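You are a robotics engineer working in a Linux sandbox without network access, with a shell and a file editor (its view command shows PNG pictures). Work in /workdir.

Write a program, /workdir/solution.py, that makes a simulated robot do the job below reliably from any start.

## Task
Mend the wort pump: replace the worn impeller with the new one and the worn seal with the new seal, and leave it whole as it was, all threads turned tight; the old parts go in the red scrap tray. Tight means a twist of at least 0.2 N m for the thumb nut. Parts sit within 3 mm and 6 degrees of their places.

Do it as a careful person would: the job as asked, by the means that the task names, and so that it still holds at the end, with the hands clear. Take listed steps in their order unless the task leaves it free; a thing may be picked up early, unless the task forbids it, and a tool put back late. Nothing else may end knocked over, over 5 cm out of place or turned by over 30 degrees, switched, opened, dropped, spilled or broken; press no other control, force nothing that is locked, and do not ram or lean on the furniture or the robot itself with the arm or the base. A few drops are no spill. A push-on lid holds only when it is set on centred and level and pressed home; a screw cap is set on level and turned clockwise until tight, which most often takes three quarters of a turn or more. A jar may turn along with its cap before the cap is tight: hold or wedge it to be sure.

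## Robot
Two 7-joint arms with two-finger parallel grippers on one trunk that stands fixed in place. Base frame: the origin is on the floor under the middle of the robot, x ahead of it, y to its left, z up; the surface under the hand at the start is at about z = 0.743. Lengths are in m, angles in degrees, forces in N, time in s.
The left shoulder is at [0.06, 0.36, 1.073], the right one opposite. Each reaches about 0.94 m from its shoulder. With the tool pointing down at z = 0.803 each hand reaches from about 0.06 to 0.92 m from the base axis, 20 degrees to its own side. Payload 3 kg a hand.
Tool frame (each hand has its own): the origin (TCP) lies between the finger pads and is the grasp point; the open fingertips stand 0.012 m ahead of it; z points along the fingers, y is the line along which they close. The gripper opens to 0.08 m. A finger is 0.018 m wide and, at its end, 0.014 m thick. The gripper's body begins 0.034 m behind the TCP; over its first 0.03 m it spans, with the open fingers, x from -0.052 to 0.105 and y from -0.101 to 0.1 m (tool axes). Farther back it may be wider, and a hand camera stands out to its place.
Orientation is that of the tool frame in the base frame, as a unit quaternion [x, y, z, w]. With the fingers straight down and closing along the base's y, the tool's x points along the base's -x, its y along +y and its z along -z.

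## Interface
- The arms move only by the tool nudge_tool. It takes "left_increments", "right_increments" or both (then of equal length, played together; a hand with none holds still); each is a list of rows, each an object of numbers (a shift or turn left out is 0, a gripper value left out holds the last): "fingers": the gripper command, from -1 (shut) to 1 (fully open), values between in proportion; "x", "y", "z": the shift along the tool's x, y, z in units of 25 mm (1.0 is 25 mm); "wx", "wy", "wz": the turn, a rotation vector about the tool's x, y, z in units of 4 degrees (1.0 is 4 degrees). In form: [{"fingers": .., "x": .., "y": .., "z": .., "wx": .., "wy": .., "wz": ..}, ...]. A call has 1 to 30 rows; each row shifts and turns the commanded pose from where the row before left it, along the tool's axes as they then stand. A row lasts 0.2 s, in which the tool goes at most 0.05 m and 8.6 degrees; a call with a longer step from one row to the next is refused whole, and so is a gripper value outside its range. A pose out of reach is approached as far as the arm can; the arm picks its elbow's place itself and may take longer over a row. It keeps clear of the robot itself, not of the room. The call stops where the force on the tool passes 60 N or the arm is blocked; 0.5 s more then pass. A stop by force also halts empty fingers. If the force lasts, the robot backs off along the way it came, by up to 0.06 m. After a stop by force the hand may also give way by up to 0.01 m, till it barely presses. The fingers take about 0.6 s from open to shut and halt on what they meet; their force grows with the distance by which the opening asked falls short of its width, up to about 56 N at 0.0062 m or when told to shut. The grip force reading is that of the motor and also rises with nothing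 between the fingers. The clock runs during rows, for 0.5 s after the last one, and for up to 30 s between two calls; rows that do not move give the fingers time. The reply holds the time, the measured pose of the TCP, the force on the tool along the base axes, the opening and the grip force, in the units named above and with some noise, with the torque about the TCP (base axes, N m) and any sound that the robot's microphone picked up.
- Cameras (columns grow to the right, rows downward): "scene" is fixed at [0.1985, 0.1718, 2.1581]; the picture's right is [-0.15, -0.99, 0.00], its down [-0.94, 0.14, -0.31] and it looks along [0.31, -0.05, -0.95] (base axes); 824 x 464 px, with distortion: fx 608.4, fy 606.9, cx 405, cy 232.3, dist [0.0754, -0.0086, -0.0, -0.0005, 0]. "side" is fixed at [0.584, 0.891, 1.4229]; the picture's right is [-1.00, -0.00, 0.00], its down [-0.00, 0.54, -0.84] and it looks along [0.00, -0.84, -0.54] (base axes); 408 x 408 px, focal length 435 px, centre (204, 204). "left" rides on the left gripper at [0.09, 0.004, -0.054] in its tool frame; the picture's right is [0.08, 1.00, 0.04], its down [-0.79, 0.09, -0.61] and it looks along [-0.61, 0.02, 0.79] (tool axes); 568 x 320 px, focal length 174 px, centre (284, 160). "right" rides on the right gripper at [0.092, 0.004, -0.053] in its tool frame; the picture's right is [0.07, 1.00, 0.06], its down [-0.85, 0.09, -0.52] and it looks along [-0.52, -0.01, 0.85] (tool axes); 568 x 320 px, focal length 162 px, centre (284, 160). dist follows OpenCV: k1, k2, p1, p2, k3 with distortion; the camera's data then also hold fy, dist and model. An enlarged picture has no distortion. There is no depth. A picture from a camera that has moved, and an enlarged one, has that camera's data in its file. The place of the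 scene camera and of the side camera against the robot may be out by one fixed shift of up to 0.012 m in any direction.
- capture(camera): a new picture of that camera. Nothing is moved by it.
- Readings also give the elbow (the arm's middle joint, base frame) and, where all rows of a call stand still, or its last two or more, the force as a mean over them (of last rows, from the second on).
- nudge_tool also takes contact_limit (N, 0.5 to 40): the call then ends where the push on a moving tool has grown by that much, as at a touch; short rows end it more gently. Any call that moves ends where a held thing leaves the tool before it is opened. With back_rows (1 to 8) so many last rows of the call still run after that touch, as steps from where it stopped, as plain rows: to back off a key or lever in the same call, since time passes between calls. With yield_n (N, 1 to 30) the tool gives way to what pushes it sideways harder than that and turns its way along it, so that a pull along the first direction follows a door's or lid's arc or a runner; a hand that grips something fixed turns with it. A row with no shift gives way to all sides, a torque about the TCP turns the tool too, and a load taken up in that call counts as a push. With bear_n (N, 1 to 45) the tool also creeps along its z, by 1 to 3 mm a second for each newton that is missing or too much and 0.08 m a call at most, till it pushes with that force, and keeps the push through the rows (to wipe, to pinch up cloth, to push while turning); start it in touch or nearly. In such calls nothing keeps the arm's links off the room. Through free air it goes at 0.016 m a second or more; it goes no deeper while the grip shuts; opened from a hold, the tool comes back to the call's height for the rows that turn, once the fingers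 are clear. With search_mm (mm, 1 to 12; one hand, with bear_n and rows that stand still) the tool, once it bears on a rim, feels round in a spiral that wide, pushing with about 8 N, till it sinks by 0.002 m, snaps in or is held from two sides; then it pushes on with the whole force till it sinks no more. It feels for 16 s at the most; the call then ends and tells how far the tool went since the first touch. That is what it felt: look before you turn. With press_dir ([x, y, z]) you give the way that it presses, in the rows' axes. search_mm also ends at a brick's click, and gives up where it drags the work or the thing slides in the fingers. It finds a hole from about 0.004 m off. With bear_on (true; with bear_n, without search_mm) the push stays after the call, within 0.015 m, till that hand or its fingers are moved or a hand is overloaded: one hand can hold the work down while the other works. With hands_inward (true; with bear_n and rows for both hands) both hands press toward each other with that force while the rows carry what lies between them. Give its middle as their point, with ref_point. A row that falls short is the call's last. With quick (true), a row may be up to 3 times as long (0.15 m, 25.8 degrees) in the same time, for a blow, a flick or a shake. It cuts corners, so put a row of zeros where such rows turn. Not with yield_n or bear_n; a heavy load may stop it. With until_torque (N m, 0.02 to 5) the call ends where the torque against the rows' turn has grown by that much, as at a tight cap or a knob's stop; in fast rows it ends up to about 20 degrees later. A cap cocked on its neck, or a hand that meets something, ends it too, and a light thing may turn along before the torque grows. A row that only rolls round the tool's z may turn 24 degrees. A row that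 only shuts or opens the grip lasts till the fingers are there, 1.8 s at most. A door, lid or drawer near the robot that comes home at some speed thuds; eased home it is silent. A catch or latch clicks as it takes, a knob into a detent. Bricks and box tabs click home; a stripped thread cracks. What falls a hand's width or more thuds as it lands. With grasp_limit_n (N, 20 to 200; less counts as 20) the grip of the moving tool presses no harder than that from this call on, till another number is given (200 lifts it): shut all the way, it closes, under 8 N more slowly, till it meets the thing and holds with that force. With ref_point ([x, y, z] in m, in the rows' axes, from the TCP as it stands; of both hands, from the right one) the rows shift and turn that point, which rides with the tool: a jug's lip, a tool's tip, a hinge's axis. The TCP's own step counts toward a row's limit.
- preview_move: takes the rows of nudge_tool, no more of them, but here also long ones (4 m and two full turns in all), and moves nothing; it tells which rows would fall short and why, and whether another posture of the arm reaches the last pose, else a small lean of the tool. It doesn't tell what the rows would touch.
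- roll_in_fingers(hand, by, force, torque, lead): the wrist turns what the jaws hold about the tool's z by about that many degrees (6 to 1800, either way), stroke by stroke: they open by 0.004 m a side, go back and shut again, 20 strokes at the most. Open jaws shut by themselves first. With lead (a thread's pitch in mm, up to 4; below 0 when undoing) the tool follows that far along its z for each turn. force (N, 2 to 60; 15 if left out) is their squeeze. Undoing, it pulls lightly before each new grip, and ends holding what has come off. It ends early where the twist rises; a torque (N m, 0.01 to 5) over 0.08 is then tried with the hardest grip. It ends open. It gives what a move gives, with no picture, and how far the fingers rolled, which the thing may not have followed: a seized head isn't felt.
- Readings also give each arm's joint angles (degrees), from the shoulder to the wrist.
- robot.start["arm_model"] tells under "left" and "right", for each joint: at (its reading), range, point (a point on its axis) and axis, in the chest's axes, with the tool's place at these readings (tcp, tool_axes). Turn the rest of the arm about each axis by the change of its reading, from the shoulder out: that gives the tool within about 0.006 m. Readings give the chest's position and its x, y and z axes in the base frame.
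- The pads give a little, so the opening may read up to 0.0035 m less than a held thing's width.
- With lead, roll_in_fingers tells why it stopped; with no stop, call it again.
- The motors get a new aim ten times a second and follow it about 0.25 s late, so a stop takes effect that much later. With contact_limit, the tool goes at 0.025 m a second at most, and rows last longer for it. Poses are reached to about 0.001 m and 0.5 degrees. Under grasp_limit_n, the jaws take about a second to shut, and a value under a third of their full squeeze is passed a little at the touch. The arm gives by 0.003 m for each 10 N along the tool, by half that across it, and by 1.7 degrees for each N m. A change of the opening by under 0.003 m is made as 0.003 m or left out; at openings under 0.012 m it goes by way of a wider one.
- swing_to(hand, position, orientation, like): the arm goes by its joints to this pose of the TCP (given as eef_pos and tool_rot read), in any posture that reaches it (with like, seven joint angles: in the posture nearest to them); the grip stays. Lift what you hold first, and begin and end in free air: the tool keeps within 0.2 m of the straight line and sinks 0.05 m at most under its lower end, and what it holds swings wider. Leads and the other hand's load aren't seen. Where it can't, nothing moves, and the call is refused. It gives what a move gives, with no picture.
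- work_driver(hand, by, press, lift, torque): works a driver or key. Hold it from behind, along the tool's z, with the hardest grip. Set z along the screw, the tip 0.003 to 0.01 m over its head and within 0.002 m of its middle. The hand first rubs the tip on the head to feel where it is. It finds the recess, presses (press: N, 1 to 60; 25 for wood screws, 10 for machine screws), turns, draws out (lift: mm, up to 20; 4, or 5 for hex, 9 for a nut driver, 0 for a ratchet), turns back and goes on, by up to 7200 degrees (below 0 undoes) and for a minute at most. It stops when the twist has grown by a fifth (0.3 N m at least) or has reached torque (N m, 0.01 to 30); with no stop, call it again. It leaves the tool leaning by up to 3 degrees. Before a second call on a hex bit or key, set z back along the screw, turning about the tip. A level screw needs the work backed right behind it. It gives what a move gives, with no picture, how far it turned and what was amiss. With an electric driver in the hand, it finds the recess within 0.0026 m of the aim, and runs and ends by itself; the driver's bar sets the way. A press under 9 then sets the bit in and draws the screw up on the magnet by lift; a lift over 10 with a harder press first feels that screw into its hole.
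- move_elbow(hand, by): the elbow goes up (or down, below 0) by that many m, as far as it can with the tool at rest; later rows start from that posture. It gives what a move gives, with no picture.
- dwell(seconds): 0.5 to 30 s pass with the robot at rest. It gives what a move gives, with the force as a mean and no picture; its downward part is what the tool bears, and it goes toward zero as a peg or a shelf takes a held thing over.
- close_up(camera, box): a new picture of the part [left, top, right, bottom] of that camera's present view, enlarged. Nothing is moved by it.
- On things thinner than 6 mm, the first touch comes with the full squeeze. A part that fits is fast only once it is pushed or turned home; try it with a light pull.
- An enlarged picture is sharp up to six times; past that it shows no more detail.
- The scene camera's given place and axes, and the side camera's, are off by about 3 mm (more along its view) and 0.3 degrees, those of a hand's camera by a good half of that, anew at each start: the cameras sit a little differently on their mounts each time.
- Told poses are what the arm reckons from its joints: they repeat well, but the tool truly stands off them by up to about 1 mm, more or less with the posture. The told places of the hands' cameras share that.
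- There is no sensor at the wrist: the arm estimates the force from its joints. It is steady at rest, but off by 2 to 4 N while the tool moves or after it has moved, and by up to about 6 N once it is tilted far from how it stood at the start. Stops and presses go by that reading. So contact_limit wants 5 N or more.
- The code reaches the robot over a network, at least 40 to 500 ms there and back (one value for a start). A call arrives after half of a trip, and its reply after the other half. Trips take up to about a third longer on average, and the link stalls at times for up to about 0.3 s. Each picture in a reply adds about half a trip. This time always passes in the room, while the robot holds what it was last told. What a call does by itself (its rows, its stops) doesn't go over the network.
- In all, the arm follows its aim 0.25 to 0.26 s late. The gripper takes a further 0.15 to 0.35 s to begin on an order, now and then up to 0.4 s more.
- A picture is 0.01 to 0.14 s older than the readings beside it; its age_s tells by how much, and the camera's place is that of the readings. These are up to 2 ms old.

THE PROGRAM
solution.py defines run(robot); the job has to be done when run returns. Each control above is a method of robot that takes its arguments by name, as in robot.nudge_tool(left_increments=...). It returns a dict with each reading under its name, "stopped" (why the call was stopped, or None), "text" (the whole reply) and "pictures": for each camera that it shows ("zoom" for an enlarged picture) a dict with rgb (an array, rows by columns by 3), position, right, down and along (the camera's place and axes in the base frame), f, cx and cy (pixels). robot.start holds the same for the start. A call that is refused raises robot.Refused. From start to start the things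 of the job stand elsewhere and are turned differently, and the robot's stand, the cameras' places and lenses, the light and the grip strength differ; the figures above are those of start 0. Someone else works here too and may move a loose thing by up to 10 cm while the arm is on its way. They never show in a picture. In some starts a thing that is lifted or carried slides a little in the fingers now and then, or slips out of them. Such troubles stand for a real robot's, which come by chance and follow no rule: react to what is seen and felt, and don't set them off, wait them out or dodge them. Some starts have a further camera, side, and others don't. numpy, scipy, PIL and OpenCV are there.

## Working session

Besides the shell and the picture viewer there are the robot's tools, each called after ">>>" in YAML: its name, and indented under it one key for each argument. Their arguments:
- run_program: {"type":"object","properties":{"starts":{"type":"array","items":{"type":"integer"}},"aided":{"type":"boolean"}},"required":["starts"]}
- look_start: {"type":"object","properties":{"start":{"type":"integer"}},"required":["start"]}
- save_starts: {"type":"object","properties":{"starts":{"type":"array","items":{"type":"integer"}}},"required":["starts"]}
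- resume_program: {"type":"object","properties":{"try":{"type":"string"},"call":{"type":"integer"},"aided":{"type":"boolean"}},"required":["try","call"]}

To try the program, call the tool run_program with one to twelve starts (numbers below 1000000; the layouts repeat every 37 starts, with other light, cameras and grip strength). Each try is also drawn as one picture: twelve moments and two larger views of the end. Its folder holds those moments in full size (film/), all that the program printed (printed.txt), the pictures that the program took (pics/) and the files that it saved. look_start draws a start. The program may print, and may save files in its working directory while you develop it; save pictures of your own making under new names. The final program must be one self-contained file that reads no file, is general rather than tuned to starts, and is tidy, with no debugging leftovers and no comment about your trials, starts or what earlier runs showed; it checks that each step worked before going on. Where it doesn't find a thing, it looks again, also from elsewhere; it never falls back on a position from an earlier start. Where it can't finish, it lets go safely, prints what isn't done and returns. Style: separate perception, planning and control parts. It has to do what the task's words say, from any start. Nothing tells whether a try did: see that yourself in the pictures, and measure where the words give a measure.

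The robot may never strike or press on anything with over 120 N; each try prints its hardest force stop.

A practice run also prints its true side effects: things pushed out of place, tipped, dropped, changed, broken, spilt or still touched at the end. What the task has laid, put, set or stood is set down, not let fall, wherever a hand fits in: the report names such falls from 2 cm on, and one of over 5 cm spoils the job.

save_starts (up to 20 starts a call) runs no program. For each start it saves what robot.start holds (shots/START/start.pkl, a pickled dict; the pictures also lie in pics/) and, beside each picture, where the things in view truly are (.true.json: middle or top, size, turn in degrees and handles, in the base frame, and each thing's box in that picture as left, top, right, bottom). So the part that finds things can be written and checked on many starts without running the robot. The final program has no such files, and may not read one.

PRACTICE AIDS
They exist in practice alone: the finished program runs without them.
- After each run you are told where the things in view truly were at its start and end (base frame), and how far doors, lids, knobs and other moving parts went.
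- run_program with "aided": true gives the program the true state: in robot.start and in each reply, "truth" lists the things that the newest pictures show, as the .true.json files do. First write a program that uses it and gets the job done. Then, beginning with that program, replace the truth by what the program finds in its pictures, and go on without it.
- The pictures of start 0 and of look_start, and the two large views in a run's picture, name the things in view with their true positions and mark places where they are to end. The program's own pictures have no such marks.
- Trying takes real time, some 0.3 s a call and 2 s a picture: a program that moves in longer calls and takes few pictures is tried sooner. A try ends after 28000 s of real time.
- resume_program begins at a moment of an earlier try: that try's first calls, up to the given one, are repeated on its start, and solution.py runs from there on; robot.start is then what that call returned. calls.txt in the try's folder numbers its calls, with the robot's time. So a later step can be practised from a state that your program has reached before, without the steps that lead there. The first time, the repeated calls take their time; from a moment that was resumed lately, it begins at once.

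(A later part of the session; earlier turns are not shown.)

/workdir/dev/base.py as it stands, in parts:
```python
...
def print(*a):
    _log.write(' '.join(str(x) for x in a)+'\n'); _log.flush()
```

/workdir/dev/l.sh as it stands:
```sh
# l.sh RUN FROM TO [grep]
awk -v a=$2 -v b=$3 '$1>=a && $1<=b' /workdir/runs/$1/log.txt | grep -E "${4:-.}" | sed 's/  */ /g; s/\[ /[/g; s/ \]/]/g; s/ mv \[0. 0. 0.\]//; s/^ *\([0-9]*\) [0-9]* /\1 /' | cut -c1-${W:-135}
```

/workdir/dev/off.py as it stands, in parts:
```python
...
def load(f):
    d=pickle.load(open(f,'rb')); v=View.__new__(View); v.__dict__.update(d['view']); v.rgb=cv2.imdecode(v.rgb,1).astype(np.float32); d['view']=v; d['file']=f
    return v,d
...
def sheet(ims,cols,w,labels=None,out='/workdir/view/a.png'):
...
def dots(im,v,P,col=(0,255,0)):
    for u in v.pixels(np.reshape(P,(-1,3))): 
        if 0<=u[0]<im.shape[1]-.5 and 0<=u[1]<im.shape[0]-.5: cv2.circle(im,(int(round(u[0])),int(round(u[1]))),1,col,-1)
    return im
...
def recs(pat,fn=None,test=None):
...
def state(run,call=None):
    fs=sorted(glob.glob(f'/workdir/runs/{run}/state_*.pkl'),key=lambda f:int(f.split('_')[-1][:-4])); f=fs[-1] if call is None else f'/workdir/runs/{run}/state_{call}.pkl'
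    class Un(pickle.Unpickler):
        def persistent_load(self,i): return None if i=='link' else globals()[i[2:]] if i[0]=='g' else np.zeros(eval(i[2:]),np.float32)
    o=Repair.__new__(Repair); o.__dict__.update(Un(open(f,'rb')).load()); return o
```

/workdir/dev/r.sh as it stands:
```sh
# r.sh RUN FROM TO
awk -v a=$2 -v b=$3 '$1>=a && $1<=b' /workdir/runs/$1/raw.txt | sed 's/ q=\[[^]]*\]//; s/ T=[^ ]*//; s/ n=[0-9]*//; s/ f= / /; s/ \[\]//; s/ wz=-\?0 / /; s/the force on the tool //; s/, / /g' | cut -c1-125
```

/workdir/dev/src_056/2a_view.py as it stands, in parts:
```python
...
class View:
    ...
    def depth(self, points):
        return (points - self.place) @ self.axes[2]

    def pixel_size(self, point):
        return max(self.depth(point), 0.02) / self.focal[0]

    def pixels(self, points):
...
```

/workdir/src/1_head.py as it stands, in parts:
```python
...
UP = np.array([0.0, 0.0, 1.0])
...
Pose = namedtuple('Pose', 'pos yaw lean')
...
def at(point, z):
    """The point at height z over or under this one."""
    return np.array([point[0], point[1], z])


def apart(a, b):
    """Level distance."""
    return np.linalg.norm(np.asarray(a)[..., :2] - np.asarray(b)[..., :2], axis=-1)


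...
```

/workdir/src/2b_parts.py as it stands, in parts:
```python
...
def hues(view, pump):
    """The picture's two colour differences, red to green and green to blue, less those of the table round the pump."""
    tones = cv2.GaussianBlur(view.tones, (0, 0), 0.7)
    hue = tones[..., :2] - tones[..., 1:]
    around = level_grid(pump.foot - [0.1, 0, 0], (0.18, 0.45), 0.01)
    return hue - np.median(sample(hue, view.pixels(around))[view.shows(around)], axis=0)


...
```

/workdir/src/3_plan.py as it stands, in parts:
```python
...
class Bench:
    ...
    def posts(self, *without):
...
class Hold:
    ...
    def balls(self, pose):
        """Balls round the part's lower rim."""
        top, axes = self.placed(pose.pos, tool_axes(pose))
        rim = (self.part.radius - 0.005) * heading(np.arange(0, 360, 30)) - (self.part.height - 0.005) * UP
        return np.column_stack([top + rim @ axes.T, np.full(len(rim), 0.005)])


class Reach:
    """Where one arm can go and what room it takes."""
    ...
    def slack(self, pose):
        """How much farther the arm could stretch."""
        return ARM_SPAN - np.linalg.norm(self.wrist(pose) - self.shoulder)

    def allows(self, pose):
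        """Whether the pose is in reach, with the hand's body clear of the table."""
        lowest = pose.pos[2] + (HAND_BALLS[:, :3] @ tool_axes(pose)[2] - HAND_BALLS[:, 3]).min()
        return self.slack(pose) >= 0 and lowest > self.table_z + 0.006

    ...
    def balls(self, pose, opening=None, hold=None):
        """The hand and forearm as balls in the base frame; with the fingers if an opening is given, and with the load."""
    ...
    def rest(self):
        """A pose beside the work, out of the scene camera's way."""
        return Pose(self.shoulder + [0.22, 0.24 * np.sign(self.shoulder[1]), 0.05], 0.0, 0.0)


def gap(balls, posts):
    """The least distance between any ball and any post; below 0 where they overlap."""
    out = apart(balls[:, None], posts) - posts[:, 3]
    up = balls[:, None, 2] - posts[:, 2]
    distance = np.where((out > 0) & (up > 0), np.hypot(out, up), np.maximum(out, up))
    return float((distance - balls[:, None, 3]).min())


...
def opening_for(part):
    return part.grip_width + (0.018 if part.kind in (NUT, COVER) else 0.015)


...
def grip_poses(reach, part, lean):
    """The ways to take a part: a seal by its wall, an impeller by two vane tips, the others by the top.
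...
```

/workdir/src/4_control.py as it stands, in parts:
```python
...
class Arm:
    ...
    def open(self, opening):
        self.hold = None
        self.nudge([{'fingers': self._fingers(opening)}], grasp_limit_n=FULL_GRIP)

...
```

```bash
cd /workdir && grep "passed its limit" runs/*/log.txt | cut -c1-330 | tail -30; sh dev/r.sh 057_start1 400 417; W=150 sh dev/l.sh 057_start1 396 430
```

```text
runs/016_start0/log.txt:[pull] t=364.2 p=[0.6822 0.1687 0.9203] e=[  0.     0.32 -89.84] F=[-2.7, 1.6, 4.7] T=[-0.18, -0.17, 0.09] w=0.0281 g=21.5 stop=stopped in row 2 (left hand): the force on the tool passed its limit at 88 N (the readings are from after the stop); the commanded pose is now the measured one
runs/020_start0/log.txt:[low err=[0. 0. 0.]] t=368.8 p=[0.5635 0.1188 0.8435] e=[  0.73  -0.41 -88.87] F=[1.4, 1.1, 3.4] T=[0.18, -0.12, 0.03] w=0.0266 g=55.9 stop=stopped in row 5 (left hand): the force on the tool passed its limit at 161 N (the readings are from after the stop); the commanded pose is now the measured one
runs/020_start0/log.txt:[grip err=[-56.3 -15.9   2. ]] t=404.6 p=[0.6237 0.1533 0.8941] e=[ -0.09  -0.73 -88.7 ] F=[-1.4, 0.0, 0.0] T=[-0.02, 0.04, 0.09] w=0.0243 g=0.2 stop=stopped in row 1 (left hand): the force on the tool passed its limit at 85 N (the readings are from after the stop); the commanded pose is now the measured 
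runs/026_start0/log.txt:[turned 224 err=[0. 0. 0.]] t=658.3 p=[0.6776 0.2212 0.935 ] e=[   1.81   -0.11 -135.95] F=[4.1, 1.8, 0.2] T=[0.26, 0.2, 0.09] w=0.0274 g=31.5 stop=stopped in row 11 (left hand): the force on the tool passed its limit at 116 N (the readings are from after the stop); the commanded pose is now the measured 
runs/026_start0/log.txt:     -91.0 ['stops so far: 1, the hardest at 116 N', 'stopped in row 11 (left hand): the force on the tool passed its limit at 116 N (the readings are from after the stop); the commanded pose is now the measured one']
runs/033_start0/log.txt:  62  119 TROUBLE the left hand was stopped on its way: stopped in row 2 (left hand): the force on the tool passed its limit at 94 N (the readings are from after the stop); the commanded pose is now the measured one
runs/033_start7/log.txt:  56  112 TROUBLE the left hand was stopped on its way: stopped in row 2 (left hand): the force on the tool passed its limit at 72 N (the readings are from after the stop); the commanded pose is now the measured one
runs/039_start0/log.txt: 389  630 TEXT stopped in row 3 (left hand): the force on the tool passed its limit at 120 N (the readings are from after the stop); the commanded pose is now the measured one
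runs/039_start0/log.txt: 530  885 TEXT stopped (left hand): the force on the tool passed its limit at 60 N (the readings are from after the stop); the commanded pose is now the measured one
runs/039_start0/log.txt: 530  885 TROUBLE the left hand was stopped on its way: stopped (left hand): the force on the tool passed its limit at 60 N (the readings are from after the stop); the commanded pose is now the measured one
runs/039_start1/log.txt: 169  287 TEXT stopped in row 9 (left hand): the force on the tool passed its limit at 60 N (the readings are from after the stop); the commanded pose is now the measured one
runs/039_start1/log.txt: 304  504 TEXT stopped in row 5 (left hand): the force on the tool passed its limit at 72 N (the readings are from after the stop); the commanded pose is now the measured one
runs/039_start1/log.txt: 318  523  TEXT stopped (left hand): the force on the tool passed its limit at 88 N (the readings are from after the stop); the commanded pose is now the measured one
runs/039_start1/log.txt: 318  523 TROUBLE the left hand was stopped on its way: stopped (left hand): the force on the tool passed its limit at 88 N (the readings are from after the stop); the commanded pose is now the measured one
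runs/040_start14/log.txt: 447  806  TEXT stopped in row 1 (right hand): the force on the tool passed its limit at 60 N (the readings are from after the stop); the commanded pose is now the measured one
runs/040_start14/log.txt: 577 1069  TEXT stopped in row 1 (right hand): the force on the tool passed its limit at 60 N (the readings are from after the stop); the commanded pose is now the measured one
runs/040_start14/log.txt: 723 1336 TEXT stopped in row 3 (right hand): the force on the tool passed its limit at 73 N (the readings are from after the stop); the commanded pose is now the measured one
runs/040_start14/log.txt: 723 1336 TROUBLE the right hand was stopped on its way: stopped in row 3 (right hand): the force on the tool passed its limit at 73 N (the readings are from after the stop); the commanded pose is now the measured one
runs/040_start16/log.txt: 400  702  TEXT stopped in row 3 (left hand): the force on the tool passed its limit at 60 N (the readings are from after the stop); the commanded pose is now the measured one
runs/040_start16/log.txt: 431  734 TEXT stopped in row 5 (left hand): the force on the tool passed its limit at 80 N (the readings are from after the stop); the commanded pose is now the measured one
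runs/040_start16/log.txt: 431  734 TROUBLE the left hand was stopped on its way: stopped in row 5 (left hand): the force on the tool passed its limit at 80 N (the readings are from after the stop); the commanded pose is now the measured one
runs/040_start16/log.txt: 437  742  TEXT stopped in row 3 (left hand): the force on the tool passed its limit at 76 N (the readings are from after the stop); the commanded pose is now the measured one
runs/040_start16/log.txt: 443  747  TEXT stopped in row 3 (left hand): the force on the tool passed its limit at 68 N (the readings are from after the stop); the commanded pose is now the measured one
runs/040_start16/log.txt: 449  754  TEXT stopped in row 3 (left hand): the force on the tool passed its limit at 60 N (the readings are from after the stop); the commanded pose is now the measured one
runs/040_start23/log.txt: 429  833 TEXT stopped in row 2 (left hand): the force on the tool passed its limit at 60 N (the readings are from after the stop); the commanded pose is now the measured one
runs/046_start23/log.txt: 681 1304  TEXT stopped in row 3 (left hand): the force on the tool passed its limit at 60 N (the readings are from after the stop); the commanded pose is now the measured one
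runs/057_start1/log.txt: 425  756  TEXT stopped in row 2 (left hand): the force on the tool passed its limit at 245 N (the readings are from after the stop); the commanded pose is now the measured one
401 l dz=25.8 p=[0.3653 -0.0404 0.8211] F=[1.0 0.7 2.0] w=0.04 
402 l dz=35.0 [7] p=[0.3658 -0.0406 0.7855] F=[0.6 0.4 1.4] w=0.04 
403 l dz=0.0 f=-1.0 [200] p=[0.3658 -0.0406 0.7856] F=[0.7 0.5 1.3] w=0.0214 
405 l dz=-198.9 p=[0.3657 -0.0401 0.9852] F=[1.6 1.2 0.1] w=0.0214 
406 l dz=0.1 p=[0.6381 0.1654 0.9855] F=[-0.5 -0.1 0.2] w=0.0214 
408 l dz=45.2 p=[0.6373 0.1646 0.9402] F=[-1.2 -0.3 -1.7] w=0.0214 
409 l dz=29.1 [7] p=[0.6382 0.1647 0.9154] F=[0.7 0.7 0.0] w=0.0214 : changed by as much as was asked; the 
410 l dz=3.0 p=[0.6382 0.165 0.9152] F=[-2.7 1.8 7.0] w=0.0214 
411 l dz=3.0 p=[0.6382 0.165 0.9152] F=[-1.5 1.6 9.1] w=0.0214 
412 l dz=-5.8 p=[0.6377 0.1646 0.9153] F=[0.6 -0.1 1.2] w=0.0214 
413 l dz=0.0 f=-0.01 [200] p=[0.6377 0.1646 0.9153] F=[0.8 0.0 0.6] w=0.0394 
414 l dz=-60.0 p=[0.638 0.1648 0.9751] F=[-0.1 1.6 0.9] w=0.0394 
415 l dz=-26.3 p=[0.6381 0.1649 1.0011] F=[1.5 0.8 0.0] w=0.0394 
416 l dz=-0.1 f=1.0 p=[0.6377 0.1649 1.0012] F=[1.0 1.0 -0.1] w=0.0796 
396 accept True new seal [0.638 0.164 0.864] tilt 1/0 ERR [-0.6 -0.3 -0.6] mv [-0. 0. -5.] look_on_pump 0.55
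396 ===== put the cover on
400 accept True cover [0.366 -0.04 0.769] tilt 0/0 ERR [-0.6 -0. 0.3] dy -0.3 mv [-0.1 0.7 0.] confirm 0.94
404 gauge l y-92 l0 w21.4 cover [0.366 -0.04 0.769] tilt 0/0 ERR [-0.4 -0.7 0.3] dy -0.3 sup 0.93
404 grasp True l y-92 l0 w21.4 cover [0.366 -0.04 0.769] tilt 0/0 ERR [-0.4 -0.7 0.3] dy -0.3 
407 gauge l y-92 l0 w21.4 cover [0.638 0.166 0.969] tilt 0/0 ERR [-0.1 -0.7 0.2] dy -0.3 sup 0.86
409 enter l y-92 l0 w21.4 cover [0.638 0.165 0.899] tilt 0/0 ERR [-0. -1.3 0.1] dy -0.3 
421 accept True cover [0.638 0.166 0.899] tilt 0/0 ERR [-0.5 -0.6 0.5] dy -0.3 mv [-0.2 1.2 0.] look_on_pump 0.75
425 TEXT stopped in row 2 (left hand): the force on the tool passed its limit at 245 N (the readings are from after the stop); the commanded pose is n
428 press_home True z 0.1 
428 ===== put nut 1 on
```

```bash
cd /workdir && cat > dev/t60.py <<'E'
exec(open('/workdir/dev/off.py').read())
for run,call in (('057_start31',340),('057_start27',372)):
    r=state(run,call); b=r.bench; p=r.parts['new impeller']; posts=b.posts(p)
    d=apart(posts,p.top); near=posts[d<0.13]
    print(run,p.top,len(near))
    for q in near[np.argsort(apart(near,p.top))][:12]: print('   ',((q[:2]-p.top[:2])*1000).round(), round((q[2]-b.table_z)*1000))
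    for a in r.hands.arms.values():
        for lean in (0,12,-12,22,-22,32,-32,42,-42):
            ps=grip_poses(a.reach,p,lean)
            print(a.side,lean,[(round(q.yaw),round(a.reach.slack(q)*1000),a.reach.allows(q),round(gap(a.reach.balls(q,opening_for(p)),posts)*1000)) for q in ps if a.reach.slack(q)>-0.03])
E
python3 dev/t60.py
```

```text
057_start31 [0.9232 0.3242 0.7744] 22
    [ -3. -94.] 30
    [ 12. -94.] 90
    [ 57. -79.] 115
    [ 27. -94.] 115
    [ 42. -94.] 115
    [ 72. -79.] 115
    [  -3. -109.] 134
    [  12. -109.] 160
    [ 57. -94.] 134
    [ -18. -109.] 75
    [  27. -109.] 160
    [  42. -109.] 160
left 0 []
left 12 []
left -12 []
left 22 [(-47, -23, np.False_, 51), (13, -7, np.False_, -12)]
left -22 [(-167, -7, np.False_, -12)]
left 32 [(-47, -9, np.False_, 50), (13, 10, np.True_, -11)]
left -32 [(-167, 10, np.True_, -11)]
left 42 [(-47, 0, np.False_, 50), (13, 21, np.False_, -8)]
left -42 [(-167, 21, np.True_, -8)]
right 0 []
right 12 []
right -12 []
right 22 []
right -22 []
right 32 []
right -32 []
right 42 []
right -42 []
057_start27 [ 0.8583 -0.0427  0.781 ] 52
    [62. 33.] 115
    [77.  3.] 115
    [ 77. -12.] 115
    [62. 48.] 115
    [77. 18.] 115
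    [77. 33.] 134
    [62. 63.] 115
    [77. 48.] 160
    [92.  3.] 160
    [ 92. -12.] 134
    [92. 18.] 160
    [ 92. -27.] 115
left 0 []
left 12 []
left -12 []
left 22 []
left -22 []
left 32 [(-59, -26, np.False_, -25), (1, -23, np.False_, -21)]
left -32 [(-179, -23, np.False_, -21)]
left 42 [(-59, -15, np.False_, -46), (1, -11, np.False_, -45)]
left -42 [(-179, -11, np.False_, -45)]
right 0 []
right 12 [(1, -27, np.False_, -41)]
right -12 [(181, -27, np.False_, -41)]
right 22 [(1, -3, np.False_, -54), (61, -13, np.False_, -39)]
right -22 [(181, -3, np.False_, -54)]
right 32 [(1, 15, np.True_, -30), (61, 3, np.True_, -37)]
right -32 [(181, 15, np.True_, -30)]
right 42 [(1, 26, np.False_, -25), (61, 14, np.False_, -27)]
right -42 [(181, 26, np.True_, -25)]
```

```bash
cd /workdir && cat > dev/t61.py <<'E'
exec(open('/workdir/dev/off.py').read())
ims=[]
for s in (27,31):
    for c in ('scene','side'):
        f=glob.glob(f'/workdir/shots/{s}/pics/*{c}.png')
        if f: ims.append(cv2.imread(f[0])[:,:,::-1])
    t=json.load(open(glob.glob(f'/workdir/shots/{s}/pics/*scene.true.json')[0]))
    t=t['things'] if isinstance(t,dict) else t
    for x in t: print(s,x['name'],x.get('centre',x.get('top')),x.get('size'),x.get('yaw'))
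sheet(ims,2,800)
E
python3 dev/t61.py
```

```text
27 new impeller [0.858, -0.042, 0.759] [0.046, 0.046, 0.044] 128.0
27 new seal [0.666, 0.319, 0.757] [0.061, 0.061, 0.005] 26.0
27 pump cover [0.684, 0.067, 0.912] [0.136, 0.114, 0.068] -79.0
27 thumb nut [0.733, 0.06, 0.908] [0.028, 0.028, 0.042] 144.0
27 thumb nut [0.673, 0.124, 0.909] [0.028, 0.028, 0.042] 48.0
27 thumb nut [0.64, 0.042, 0.909] [0.028, 0.028, 0.042] -81.0
27 worn seal [0.683, 0.073, 0.876] [0.061, 0.061, 0.005] -79.0
27 scrap tray [0.782, -0.257, 0.741] [0.124, 0.209] -28.0
31 new impeller [0.924, 0.325, 0.753] [0.045, 0.045, 0.043] -160.0
31 new seal [0.626, 0.314, 0.749] [0.06, 0.06, 0.005] 28.0
31 pump cover [0.665, 0.146, 0.903] [0.133, 0.112, 0.066] -79.0
31 thumb nut [0.713, 0.139, 0.899] [0.027, 0.027, 0.041] 116.0
31 thumb nut [0.654, 0.202, 0.9] [0.027, 0.027, 0.041] 43.0
31 thumb nut [0.622, 0.122, 0.9] [0.027, 0.027, 0.041] 127.0
31 scrap tray [0.649, -0.157, 0.735] [0.133, 0.191] -107.0
31 seal rest [0.63, 0.314, 0.739] [0.076, 0.077, 0.015] -79.0
```

View /workdir/view/a.png

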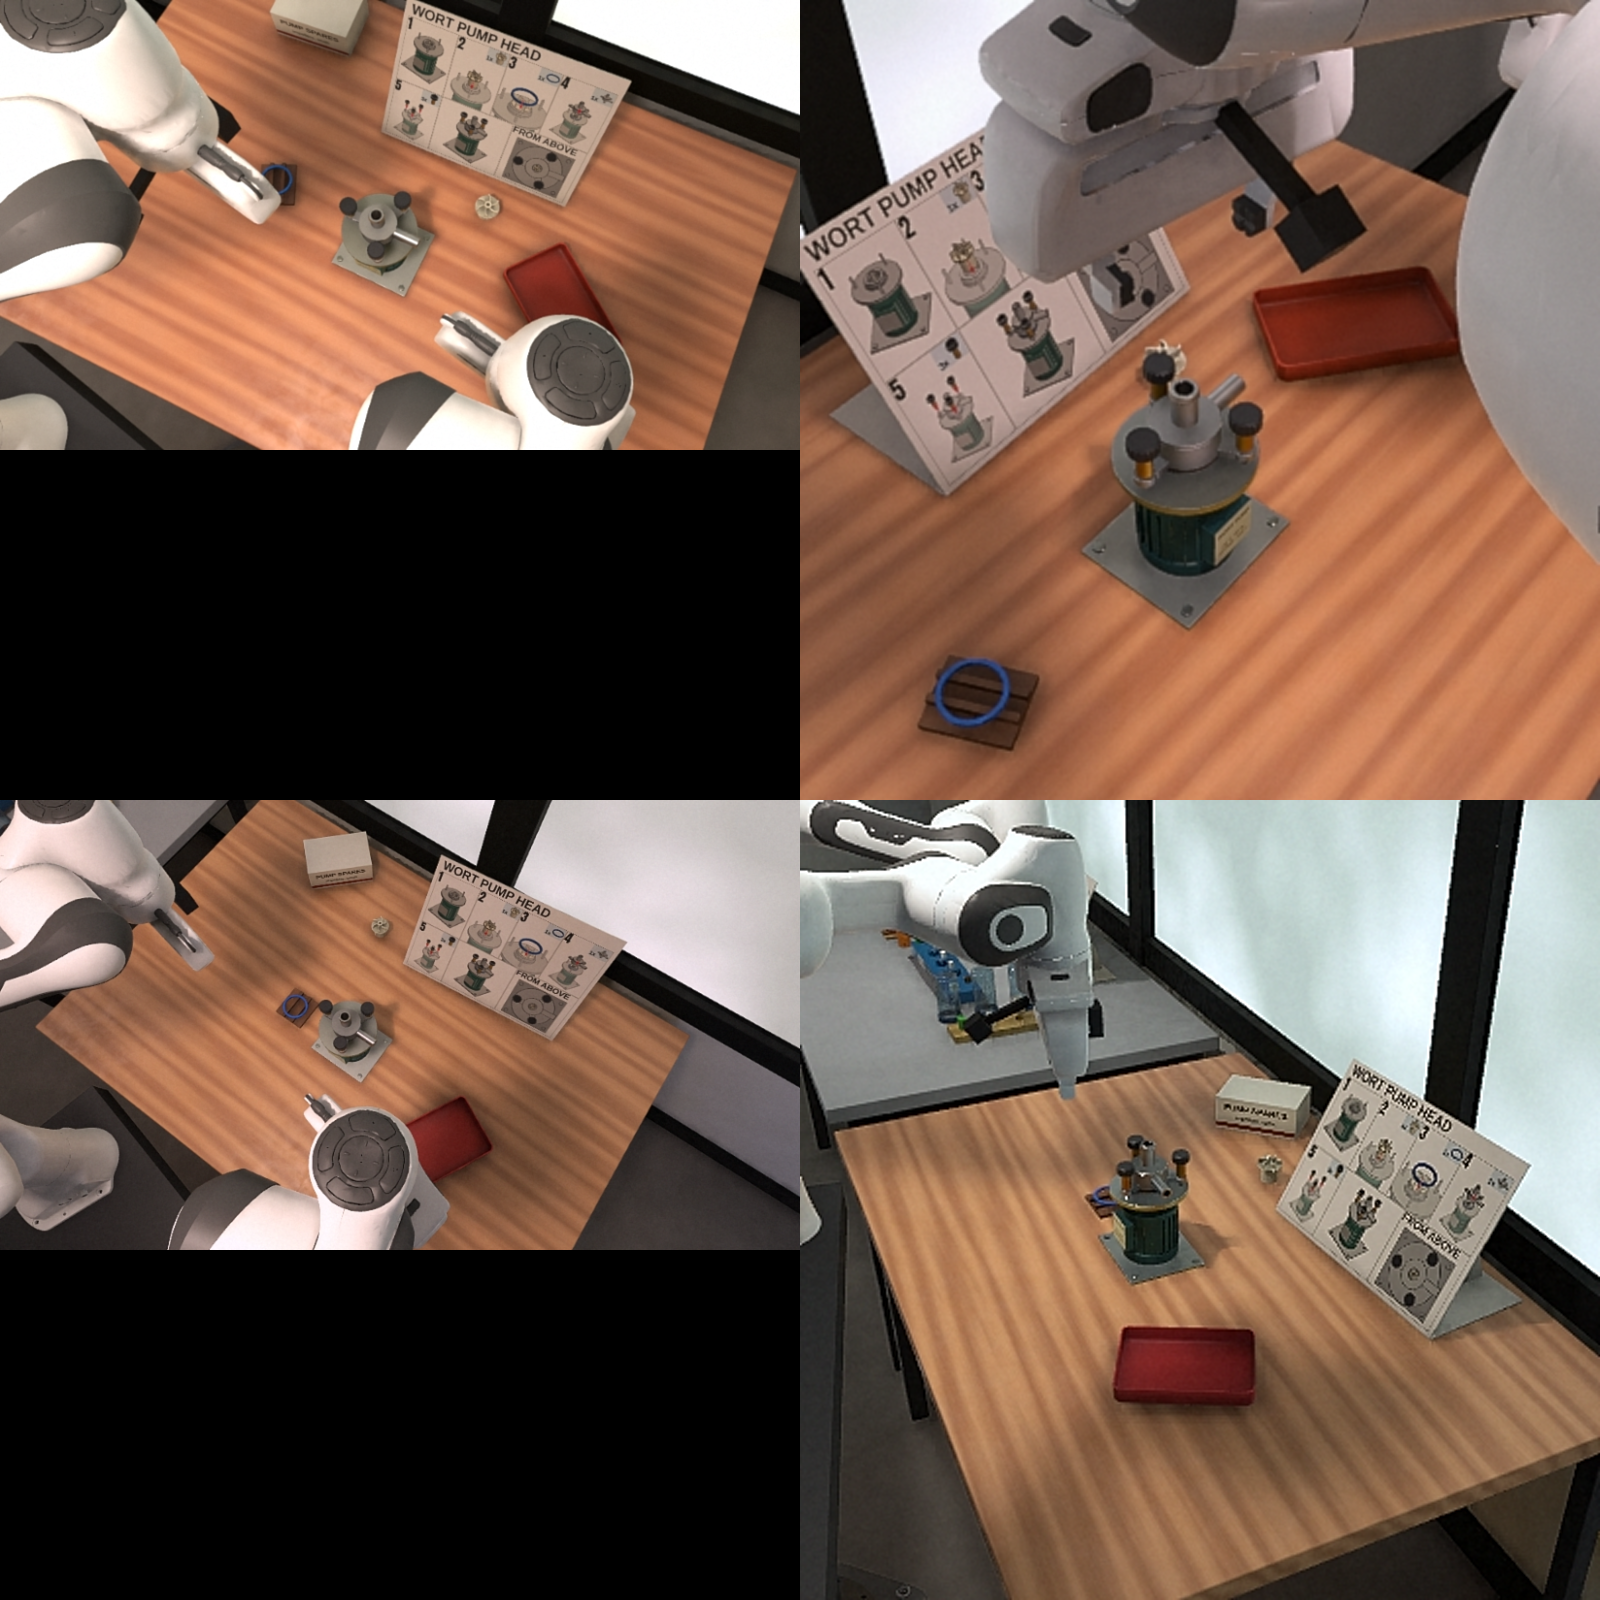

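```bash
cd /workdir && cat > dev/t60.py <<'E'
exec(open('/workdir/dev/off.py').read())
r=state('057_start27',372); b=r.bench; p=r.parts['new impeller']; posts=b.posts(p); a=r.hands.arms['right']
for yaw in (1,10,20,30,40):
    q=Pose(p.top-0.008*UP,yaw,32); B=a.reach.balls(q,0.06)
    g=np.array([[gap(B[i:i+1],posts[j:j+1]) if apart(B[i],posts[j])<0.12 else 1 for j in range(len(posts))] for i in range(len(B))])
    i,j=np.unravel_index(g.argmin(),g.shape); print(yaw,round(g.min()*1000),i,((B[i,:3]-p.top)*1000).round(),((posts[j,:3]-p.top)*1000).round(),posts[j,3],a.reach.slack(q),a.reach.allows(q))
E
python3 dev/t60.py; W=150 sh dev/l.sh 057_start2 255 420 | head -40; tail -5 runs/057_start2/printed.txt | cut -c1-300
```

```text
1 -38 72 [-498. -188.  239.] [-508. -192.  217.] 0.009 0.012836545363199336 True
10 -34 72 [-496. -192.  243.] [-508. -192.  217.] 0.009 0.015814579082059743 True
20 -32 72 [-495. -196.  244.] [-508. -192.  217.] 0.009 0.01713014301585236 True
30 -32 72 [-493. -200.  243.] [-508. -192.  217.] 0.009 0.016482204140520595 True
40 -34 72 [-491. -204.  240.] [-508. -192.  217.] 0.009 0.013796496567842764 True
257 gauge l y-84 l0 w21.6 cover [0.517 -0.01 0.83] tilt 1/0 ERR [0.2 -0.7 0.5] dy 0.1 sup 0.95
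264 accept True cover [0.516 -0.01 0.77] tilt 0/0 ERR [-0.4 -1. 0.2] dy -0.0 mv [-0.2 0.7 0.] confirm 0.96
264 ===== scrap the worn impeller
268 accept True worn impeller [0.673 0.246 0.865] tilt 0/0 ERR [0.3 -0.1 0.1] dy -3.3 mv [0.2 -0.4 0.] confirm 0.80
272 gauge l y-34 l0 w40.6 worn impeller [0.673 0.246 0.865] tilt 0/0 ERR [-0.1 0.1 0.1] dy -3.3 sup 0.51
272 grasp True l y-34 l0 w40.6 worn impeller [0.673 0.246 0.865] tilt 0/0 ERR [-0.1 0.1 0.1] dy -3.3 
276 gauge l y-34 l0 w40.6 worn impeller [0.41 0.217 0.819] tilt 0/0 ERR [-0.4 -0. 0.3] dy -3.3 mv [0. -0.3 0.3] sup 0.45
283 accept True worn impeller [0.41 0.214 0.759] tilt 0/0 ERR [0. 0.2 0.4] dy 1.8 mv [0.3 -0.1 0.] confirm 0.86
289 accept True worn impeller [0.409 0.213 0.759] tilt 0/0 ERR [-0.6 -1. 0.4] dy -9.0 mv [-0.3 -1.4 0.] confirm 0.91
293 gauge r y80 l0 w40.2 worn impeller [0.409 0.215 0.759] tilt 0/0 ERR [-0. -0.5 0.4] dy -9.0 sup 0.53
293 grasp True r y80 l0 w40.2 worn impeller [0.409 0.215 0.759] tilt 0/0 ERR [-0. -0.5 0.4] dy -9.0 
294 !MOVED worn impeller [0.409 0.215 0.759] -> [0.432 0.196 0.759] -84.0 -117.0 79
294 TROUBLE the worn impeller slipped out of the fingers
319 accept True worn impeller [0.428 0.198 0.758] tilt 77/77 ERR [-1.6 -0.2 0.3] dy 26.8 (stale) mv [35.1 -28.4 -81.3] search 0.62
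319 ===== scrap the worn impeller
322 accept True worn impeller [0.429 0.197 0.758] tilt 77/77 ERR [-0.7 -1.4 0.3] dy 26.1 mv [0.7 -1.4 0.] confirm 0.87
326 gauge r y143 l8 w40.2 worn impeller [0.429 0.196 0.758] tilt 77/77 ERR [1.1 -1.7 1.3] dy 25.1 sup 0.99
326 grasp True r y143 l8 w40.2 worn impeller [0.429 0.196 0.758] tilt 77/77 ERR [1.1 -1.7 1.3] dy 25.1 
328 !SLID worn impeller [-12.5 -0.9 11.4] [-11.4 -0.8 13.] tilt 77 4
332 gauge r y143 l-62 w40.0 worn impeller [0.407 0.215 0.822] tilt 6/5 ERR [-0.8 0.5 1.8] dy -2.8 mv [0.8 -0. 0.1] sup 1.00
339 accept True worn impeller [0.408 0.216 0.759] tilt 0/0 ERR [0.3 0. 0.4] dy 3.1 mv [0.9 -0.8 0.] confirm 0.99
340 TEXT right hand out of reach, approached as far as the arm can: row 3 (row 3: the arm would meet the other arm; short by 0.006 m and 0.0 degrees)
340 TROUBLE the right hand was stopped on its way: out of reach
343 TEXT right hand out of reach, approached as far as the arm can: row 1 (row 1: the arm would meet the other arm; short by 0.005 m and 0.0 degrees)
343 TROUBLE the right hand was stopped on its way: out of reach
346 TEXT right hand out of reach, approached as far as the arm can: row 1 (row 1: the arm would meet the other arm; short by 0.005 m and 0.0 degrees)
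346 TROUBLE the right hand was stopped on its way: out of reach
349 TEXT right hand out of reach, approached as far as the arm can: row 1 (row 1: the arm would meet the other arm; short by 0.005 m and 0.0 degrees)
349 TROUBLE the right hand was stopped on its way: out of reach
352 TEXT right hand out of reach, approached as far as the arm can: row 1 (row 1: the arm would meet the other arm; short by 0.004 m and 0.0 degrees)
352 TROUBLE the right hand was stopped on its way: out of reach
353 TEXT right hand out of reach, approached as far as the arm can: row 1 (row 1: the arm would meet the other arm; short by 0.021 m and 0.0 degrees)
353 TROUBLE the right hand was stopped on its way: out of reach
Setback: the right hand was stopped on its way: out of reach.
Setback: the right hand was stopped on its way: out of reach.
Setback: the right hand was stopped on its way: out of reach.
Setback: the right hand was stopped on its way: out of reach.
Not done: scrap the worn impeller, scrap the worn seal, fit the new impeller, fit the new seal, put the cover on, put nut 1 on, put nut 2 on, put nut 3 on, tighten the nuts, draw the hands back.
```

```bash
cd /workdir && W=150 sh dev/l.sh 057_start25 250 700 | head -30; W=150 sh dev/l.sh 057_start27 90 105;  W=150 sh dev/l.sh 057_start27 261 372
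```

```text
251 gauge l y-82 l0 w24.6 cover [0.59 0.529 0.844] tilt 1/0 ERR [-0. -1. 0.1] dy -0.0 sup 0.93
258 accept True cover [0.59 0.531 0.785] tilt 0/0 ERR [0.2 -0.4 -0.] dy -0.1 mv [-0. 0.5 0.] confirm 0.96
258 ===== scrap the worn impeller
262 accept True worn impeller [0.713 0.266 0.894] tilt 0/0 ERR [-0.1 -0.9 -0.4] dy -9.0 mv [-0.3 0.2 0.] confirm 0.75
267 gauge l y-38 l0 w46.5 worn impeller [0.713 0.266 0.894] tilt 0/0 ERR [0.1 -1.3 -0.4] dy -9.0 sup 0.37
267 grasp True l y-38 l0 w46.5 worn impeller [0.713 0.266 0.894] tilt 0/0 ERR [0.1 -1.3 -0.4] dy -9.0 
269 !MOVED worn impeller [0.714 0.267 0.974] -> [0.532 0.203 0.773] -82.0 -133.0 179
269 TEXT heard: thud
269 TROUBLE the worn impeller slipped out of the fingers
303 accept True worn impeller [1.06 0.114 0.771] tilt 77/180 ERR [529.1 -87.9 -1.7] dy 2.3 mv [343.8 -22.1 -220.9] search 0.58
303 ===== scrap the worn impeller
321 accept True worn impeller [1.092 0.276 0.771] tilt 77/180 ERR [561. 74.3 -1.7] dy -19.9 mv [47.7 148.8 0.] search 0.63
338 accept True worn impeller [1.196 0.058 0.771] tilt 77/180 ERR [664.6 -144.4 -1.7] dy -27.3 (stale) mv [93.4 -213.4 0.] search 0.60
355 accept True worn impeller [0.744 0.29 0.784] tilt 77/180 ERR [212.6 87.9 11.1] dy -7.0 (stale) mv [-459.3 249.6 12.8] search 0.53
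365 accept False worn impeller [0.713 0.266 0.894] tilt 0/180 ERR [182.1 63.7 120.6] dy -21.0 look_on_pump 0.00
397 accept True worn impeller [0.891 0.396 0.773] tilt 180/180 ERR [360.3 194.4 -0.4] dy -5.0 (stale) mv [178.2 130.7 -167.1] search 0.63
421 accept True worn impeller [1.006 0.103 0.771] tilt 77/180 ERR [474.7 -98.9 -1.7] dy 4.9 (stale) mv [93. -300.2 26.7] search 0.55
445 accept True worn impeller [0.532 0.201 0.773] tilt 180/180 ERR [0.6 -0.6 -0.4] dy -5.9 mv [-452.7 105.3 -26.7] search 0.56
448 accept False worn impeller [0.532 0.201 0.773] tilt 180/180 ERR [0.6 -0.6 -0.4] dy -5.9 confirm 0.00
471 accept True worn impeller [1.09 0.28 0.771] tilt 77/180 ERR [558.9 77.9 -1.7] dy 6.9 (stale) mv [580.4 82.6 26.7] search 0.59
488 accept True worn impeller [1.019 0.111 0.773] tilt 0/180 ERR [487.8 -90.5 -0.4] dy -23.8 (stale) mv [-93.2 -172.6 19.4] search 0.57
512 accept True worn impeller [1.101 0.281 0.771] tilt 77/180 ERR [570.1 79.5 -1.7] dy -3.6 mv [67.4 153.1 -19.4] search 0.56
529 accept True worn impeller [0.583 0.47 0.771] tilt 77/180 ERR [52.1 268. -1.7] dy 29.0 (stale) mv [-480.9 208.5 0.] search 0.53
529 TROUBLE the worn impeller could not be gripped
529 ===== scrap the worn impeller
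549 accept True worn impeller [0.75 0.284 0.784] tilt 77/180 ERR [219.4 82.3 11.1] dy -7.7 (stale) mv [139.6 -210.6 12.8] search 0.52
559 accept False worn impeller [0.713 0.266 0.894] tilt 0/180 ERR [182.1 63.7 120.6] dy -21.0 look_on_pump 0.00
591 accept True worn impeller [1.134 0.166 0.773] tilt 0/180 ERR [602.8 -36.3 -0.4] dy -1.0 (stale) mv [420.7 -100. -121.] search 0.56
608 accept True worn impeller [1.196 0.057 0.771] tilt 78/180 ERR [665.2 -144.9 -1.7] dy 28.3 (stale) mv [43.6 -96.3 -19.4] search 0.51
626 accept True worn impeller [1.178 -0.046 0.771] tilt 78/180 ERR [646.9 -248.1 -1.7] dy 5.2 (stale) mv [-21.9 -115.8 0.] search 0.55
92 gauge l y75 l0 w26.6 nut 1 [0.672 0.124 0.951] tilt 0/0 ERR [0.3 -1.1 -0.7] sup 0.99
94 !MOVED thumb nut [0.64 0.042 0.909] -> [0.575 -0.104 0.766] -81.0 163.0 9
94 TEXT heard: thud
94 TROUBLE the nut 1 slipped out of the fingers
95 !MOVED thumb nut [0.575 -0.104 0.766] -> [0.579 -0.031 0.758] 163.0 -169.0 180
101 accept True nut 1 [0.577 -0.035 0.758] tilt 0/180 ERR [-2.2 -4. -0.1] mv [0.6 65.4 -59.7] search 0.96
101 ===== take nut 1 off
101 ===== take nut 2 off
261 accept True cover [0.456 0.292 0.771] tilt 0/0 ERR [-0.1 0.5 -0.2] dy 0.0 mv [-0.4 0.9 0.] confirm 0.95
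261 ===== scrap the worn impeller
265 accept True worn impeller [0.682 0.073 0.875] tilt 0/0 ERR [-0.9 0.2 -0.4] dy -0.1 mv [-0.7 0.8 0.] confirm 0.77
269 gauge l y-86 l0 w45.1 worn impeller [0.683 0.072 0.875] tilt 0/0 ERR [0.2 -0.6 -0.4] dy -0.1 sup 0.51
269 grasp True l y-86 l0 w45.1 worn impeller [0.683 0.072 0.875] tilt 0/0 ERR [0.2 -0.6 -0.4] dy -0.1 
270 !SLID worn impeller [0.7 -0. 23.1] [1. -1. 41.2] tilt 0 1
270 TROUBLE the worn impeller slipped out of the fingers
279 accept True worn impeller [0.683 0.07 0.875] tilt 0/1 ERR [0.6 -3.3 -5.4] dy 0.1 mv [-0.6 -2.7 0.] look_on_pump 0.63
279 ===== scrap the worn impeller
281 accept True worn impeller [0.682 0.069 0.875] tilt 0/1 ERR [0.3 -3.5 -5.4] dy 0.1 mv [-0.3 -0.2 0.] confirm 0.59
285 gauge l y-86 l0 w45.4 worn impeller [0.683 0.07 0.875] tilt 0/1 ERR [-0. -3.5 -5.4] dy 0.1 sup 0.59
285 grasp True l y-86 l0 w45.4 worn impeller [0.683 0.07 0.875] tilt 0/1 ERR [-0. -3.5 -5.4] dy 0.1 
288 gauge l y-86 l0 w45.3 worn impeller [0.365 0.141 0.819] tilt 2/1 ERR [0.4 -1. -4.7] dy 7.6 mv [0.1 0.6 0.3] sup 0.55
295 accept True worn impeller [0.364 0.143 0.759] tilt 0/0 ERR [-0.2 0.9 0.] dy -1.2 mv [-0.6 2.8 0.] confirm 0.84
301 accept True worn impeller [0.364 0.141 0.759] tilt 0/0 ERR [0.2 -1. 0.] dy 6.5 mv [-0.2 0.9 0.] confirm 0.87
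305 gauge r y100 l0 w45.4 worn impeller [0.364 0.14 0.759] tilt 0/0 ERR [0.1 -1.9 0.] dy 6.5 sup 0.52
305 grasp True r y100 l0 w45.4 worn impeller [0.364 0.14 0.759] tilt 0/0 ERR [0.1 -1.9 0.] dy 6.5 
309 check_tray True r y100 l0 w45.4 worn impeller [0.801 -0.218 0.825] tilt 0/0 ERR [0.3 -1.2 0.6] dy 3.1 
311 gauge r y100 l0 w45.4 worn impeller [0.801 -0.218 0.824] tilt 0/0 ERR [0.2 -1.3 0.4] dy 3.1 mv [-0.1 -0.1 -0.2] sup 0.42
318 accept True worn impeller [0.804 -0.217 0.763] tilt 0/0 ERR [0.7 -1. 0.] dy 6.8 mv [-0. 0.6 0.] confirm 0.84
318 ===== scrap the worn seal
330 lift_seal worn seal [0.683 0.072 0.876] tilt 0/21 ERR [-4.2 4.4 -4.9] 
336 accept True worn seal [0.683 0.066 0.884] tilt 21/21 ERR [-4.1 -2.2 3.3] mv [0.6 -7.4 8.1] look_on_pump 0.50
343 gauge l y-78 l0 w4.5 worn seal [0.683 0.066 0.884] tilt 21/17 ERR [-0. -0.1 -1.7] mv [0.1 0.1 0.] sup 0.46
343 grasp True l y-78 l0 w4.5 worn seal [0.683 0.066 0.884] tilt 21/17 ERR [-0. -0.1 -1.7] 
346 !MOVED worn seal [0.683 0.066 0.935] -> [0.365 0.137 0.739] -81.0 -82.0 0
346 TROUBLE the worn seal slipped out of the fingers
353 accept True worn seal [0.366 0.134 0.748] tilt 0/0 ERR [1.1 -2.8 8.5] mv [1.4 -5. -56.] search 1.00
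353 ===== scrap the worn seal
356 accept True worn seal [0.366 0.137 0.74] tilt 0/0 ERR [0.6 -0.4 0.5] mv [-0.5 2.4 -8.] confirm 0.99
360 gauge r y120 l0 w4.3 worn seal [0.366 0.137 0.739] tilt 1/0 ERR [-0.1 -0.3 -0.3] mv [0.3 0.1 -0.8] sup 0.95
360 grasp True r y120 l0 w4.3 worn seal [0.366 0.137 0.739] tilt 1/0 ERR [-0.1 -0.3 -0.3] 
364 check_tray True r y105 l0 w4.2 worn seal [0.753 -0.294 0.804] tilt 1/0 ERR [0.4 -0.3 -0.6] 
365 gauge r y105 l0 w4.2 worn seal [0.753 -0.294 0.804] tilt 1/0 ERR [-0.1 0.1 -1.] mv [-0.5 0.4 -0.5] sup 0.96
372 accept True worn seal [0.755 -0.303 0.749] tilt 3/0 ERR [3.9 -6.9 5.6] mv [4.4 -6.9 5.1] confirm 0.51
372 ===== fit the new impeller
```

```bash
cd /workdir && cat > dev/t62.py <<'E'
exec(open('/workdir/dev/off.py').read())
ims=[];labs=[]
seen={}
for r in recs('057*',['map_table']): seen[r['run']]=r
for r in list(seen.values())[:8]:
    views,pump,known=r['args']; spots,posts=r['out']; v=views[0]
    im=np.ascontiguousarray(v.rgb.copy())
    for p in posts:
        h=(p[2]-pump.foot[2])/0.3; dots(im,v,at(p,pump.foot[2]),(255*h,255*(1-h),255))
    for s in (1,-1):
        R=Reach('left' if s>0 else 'right',np.array([0.06,0.36*s,1.073])); B=R.balls(R.rest(),0.08)
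        for b in B: cv2.circle(im,tuple(int(x) for x in v.pixels(b[:3])),int(b[3]/v.pixel_size(b[:3])),(255,0,0),1)
    ims.append(im); labs.append(r['id'])
sheet(ims[2:6],2,640,labs)
E
python3 dev/t62.py
```

```text
(no output)
```

View /workdir/view/a.png

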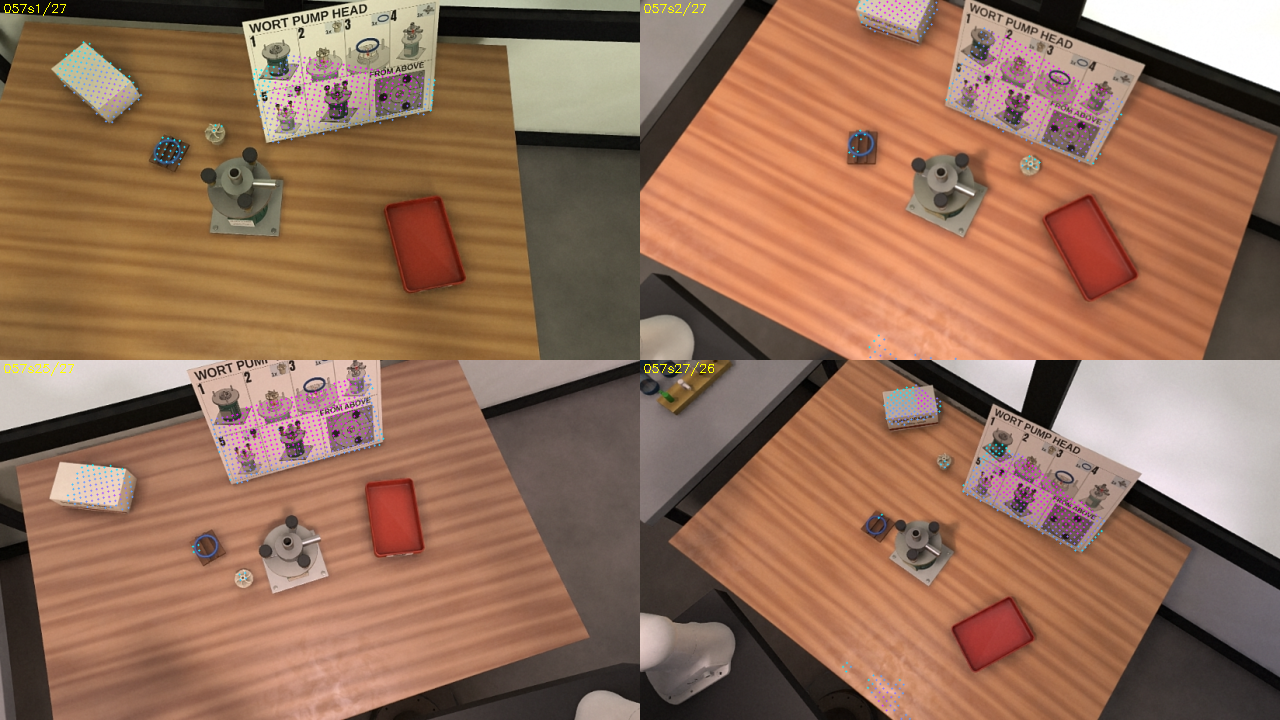

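```bash
cd /workdir && cat > dev/t62.py <<'E'
exec(open('/workdir/dev/off.py').read())
ims=[];labs=[]
r=list(recs('057_start27',['map_table']))[-1]
views,pump,known=r['args']; spots,posts=r['out']
for v in views:
    im=np.ascontiguousarray(v.rgb.copy())
    for p in posts:
        h=(p[2]-pump.foot[2])/0.3
        if v.depth(at(p,pump.foot[2]))>0.05: dots(im,v,at(p,pump.foot[2]),(255*h,255*(1-h),255))
    ims.append(im)
hue=hues(views[0],pump); ims.append(np.dstack([128+400*hue[...,0],128+400*hue.sum(-1),128+0*hue[...,0]]))
sheet(ims,2,600)
E
python3 dev/t62.py
```

```text
(no output)
```

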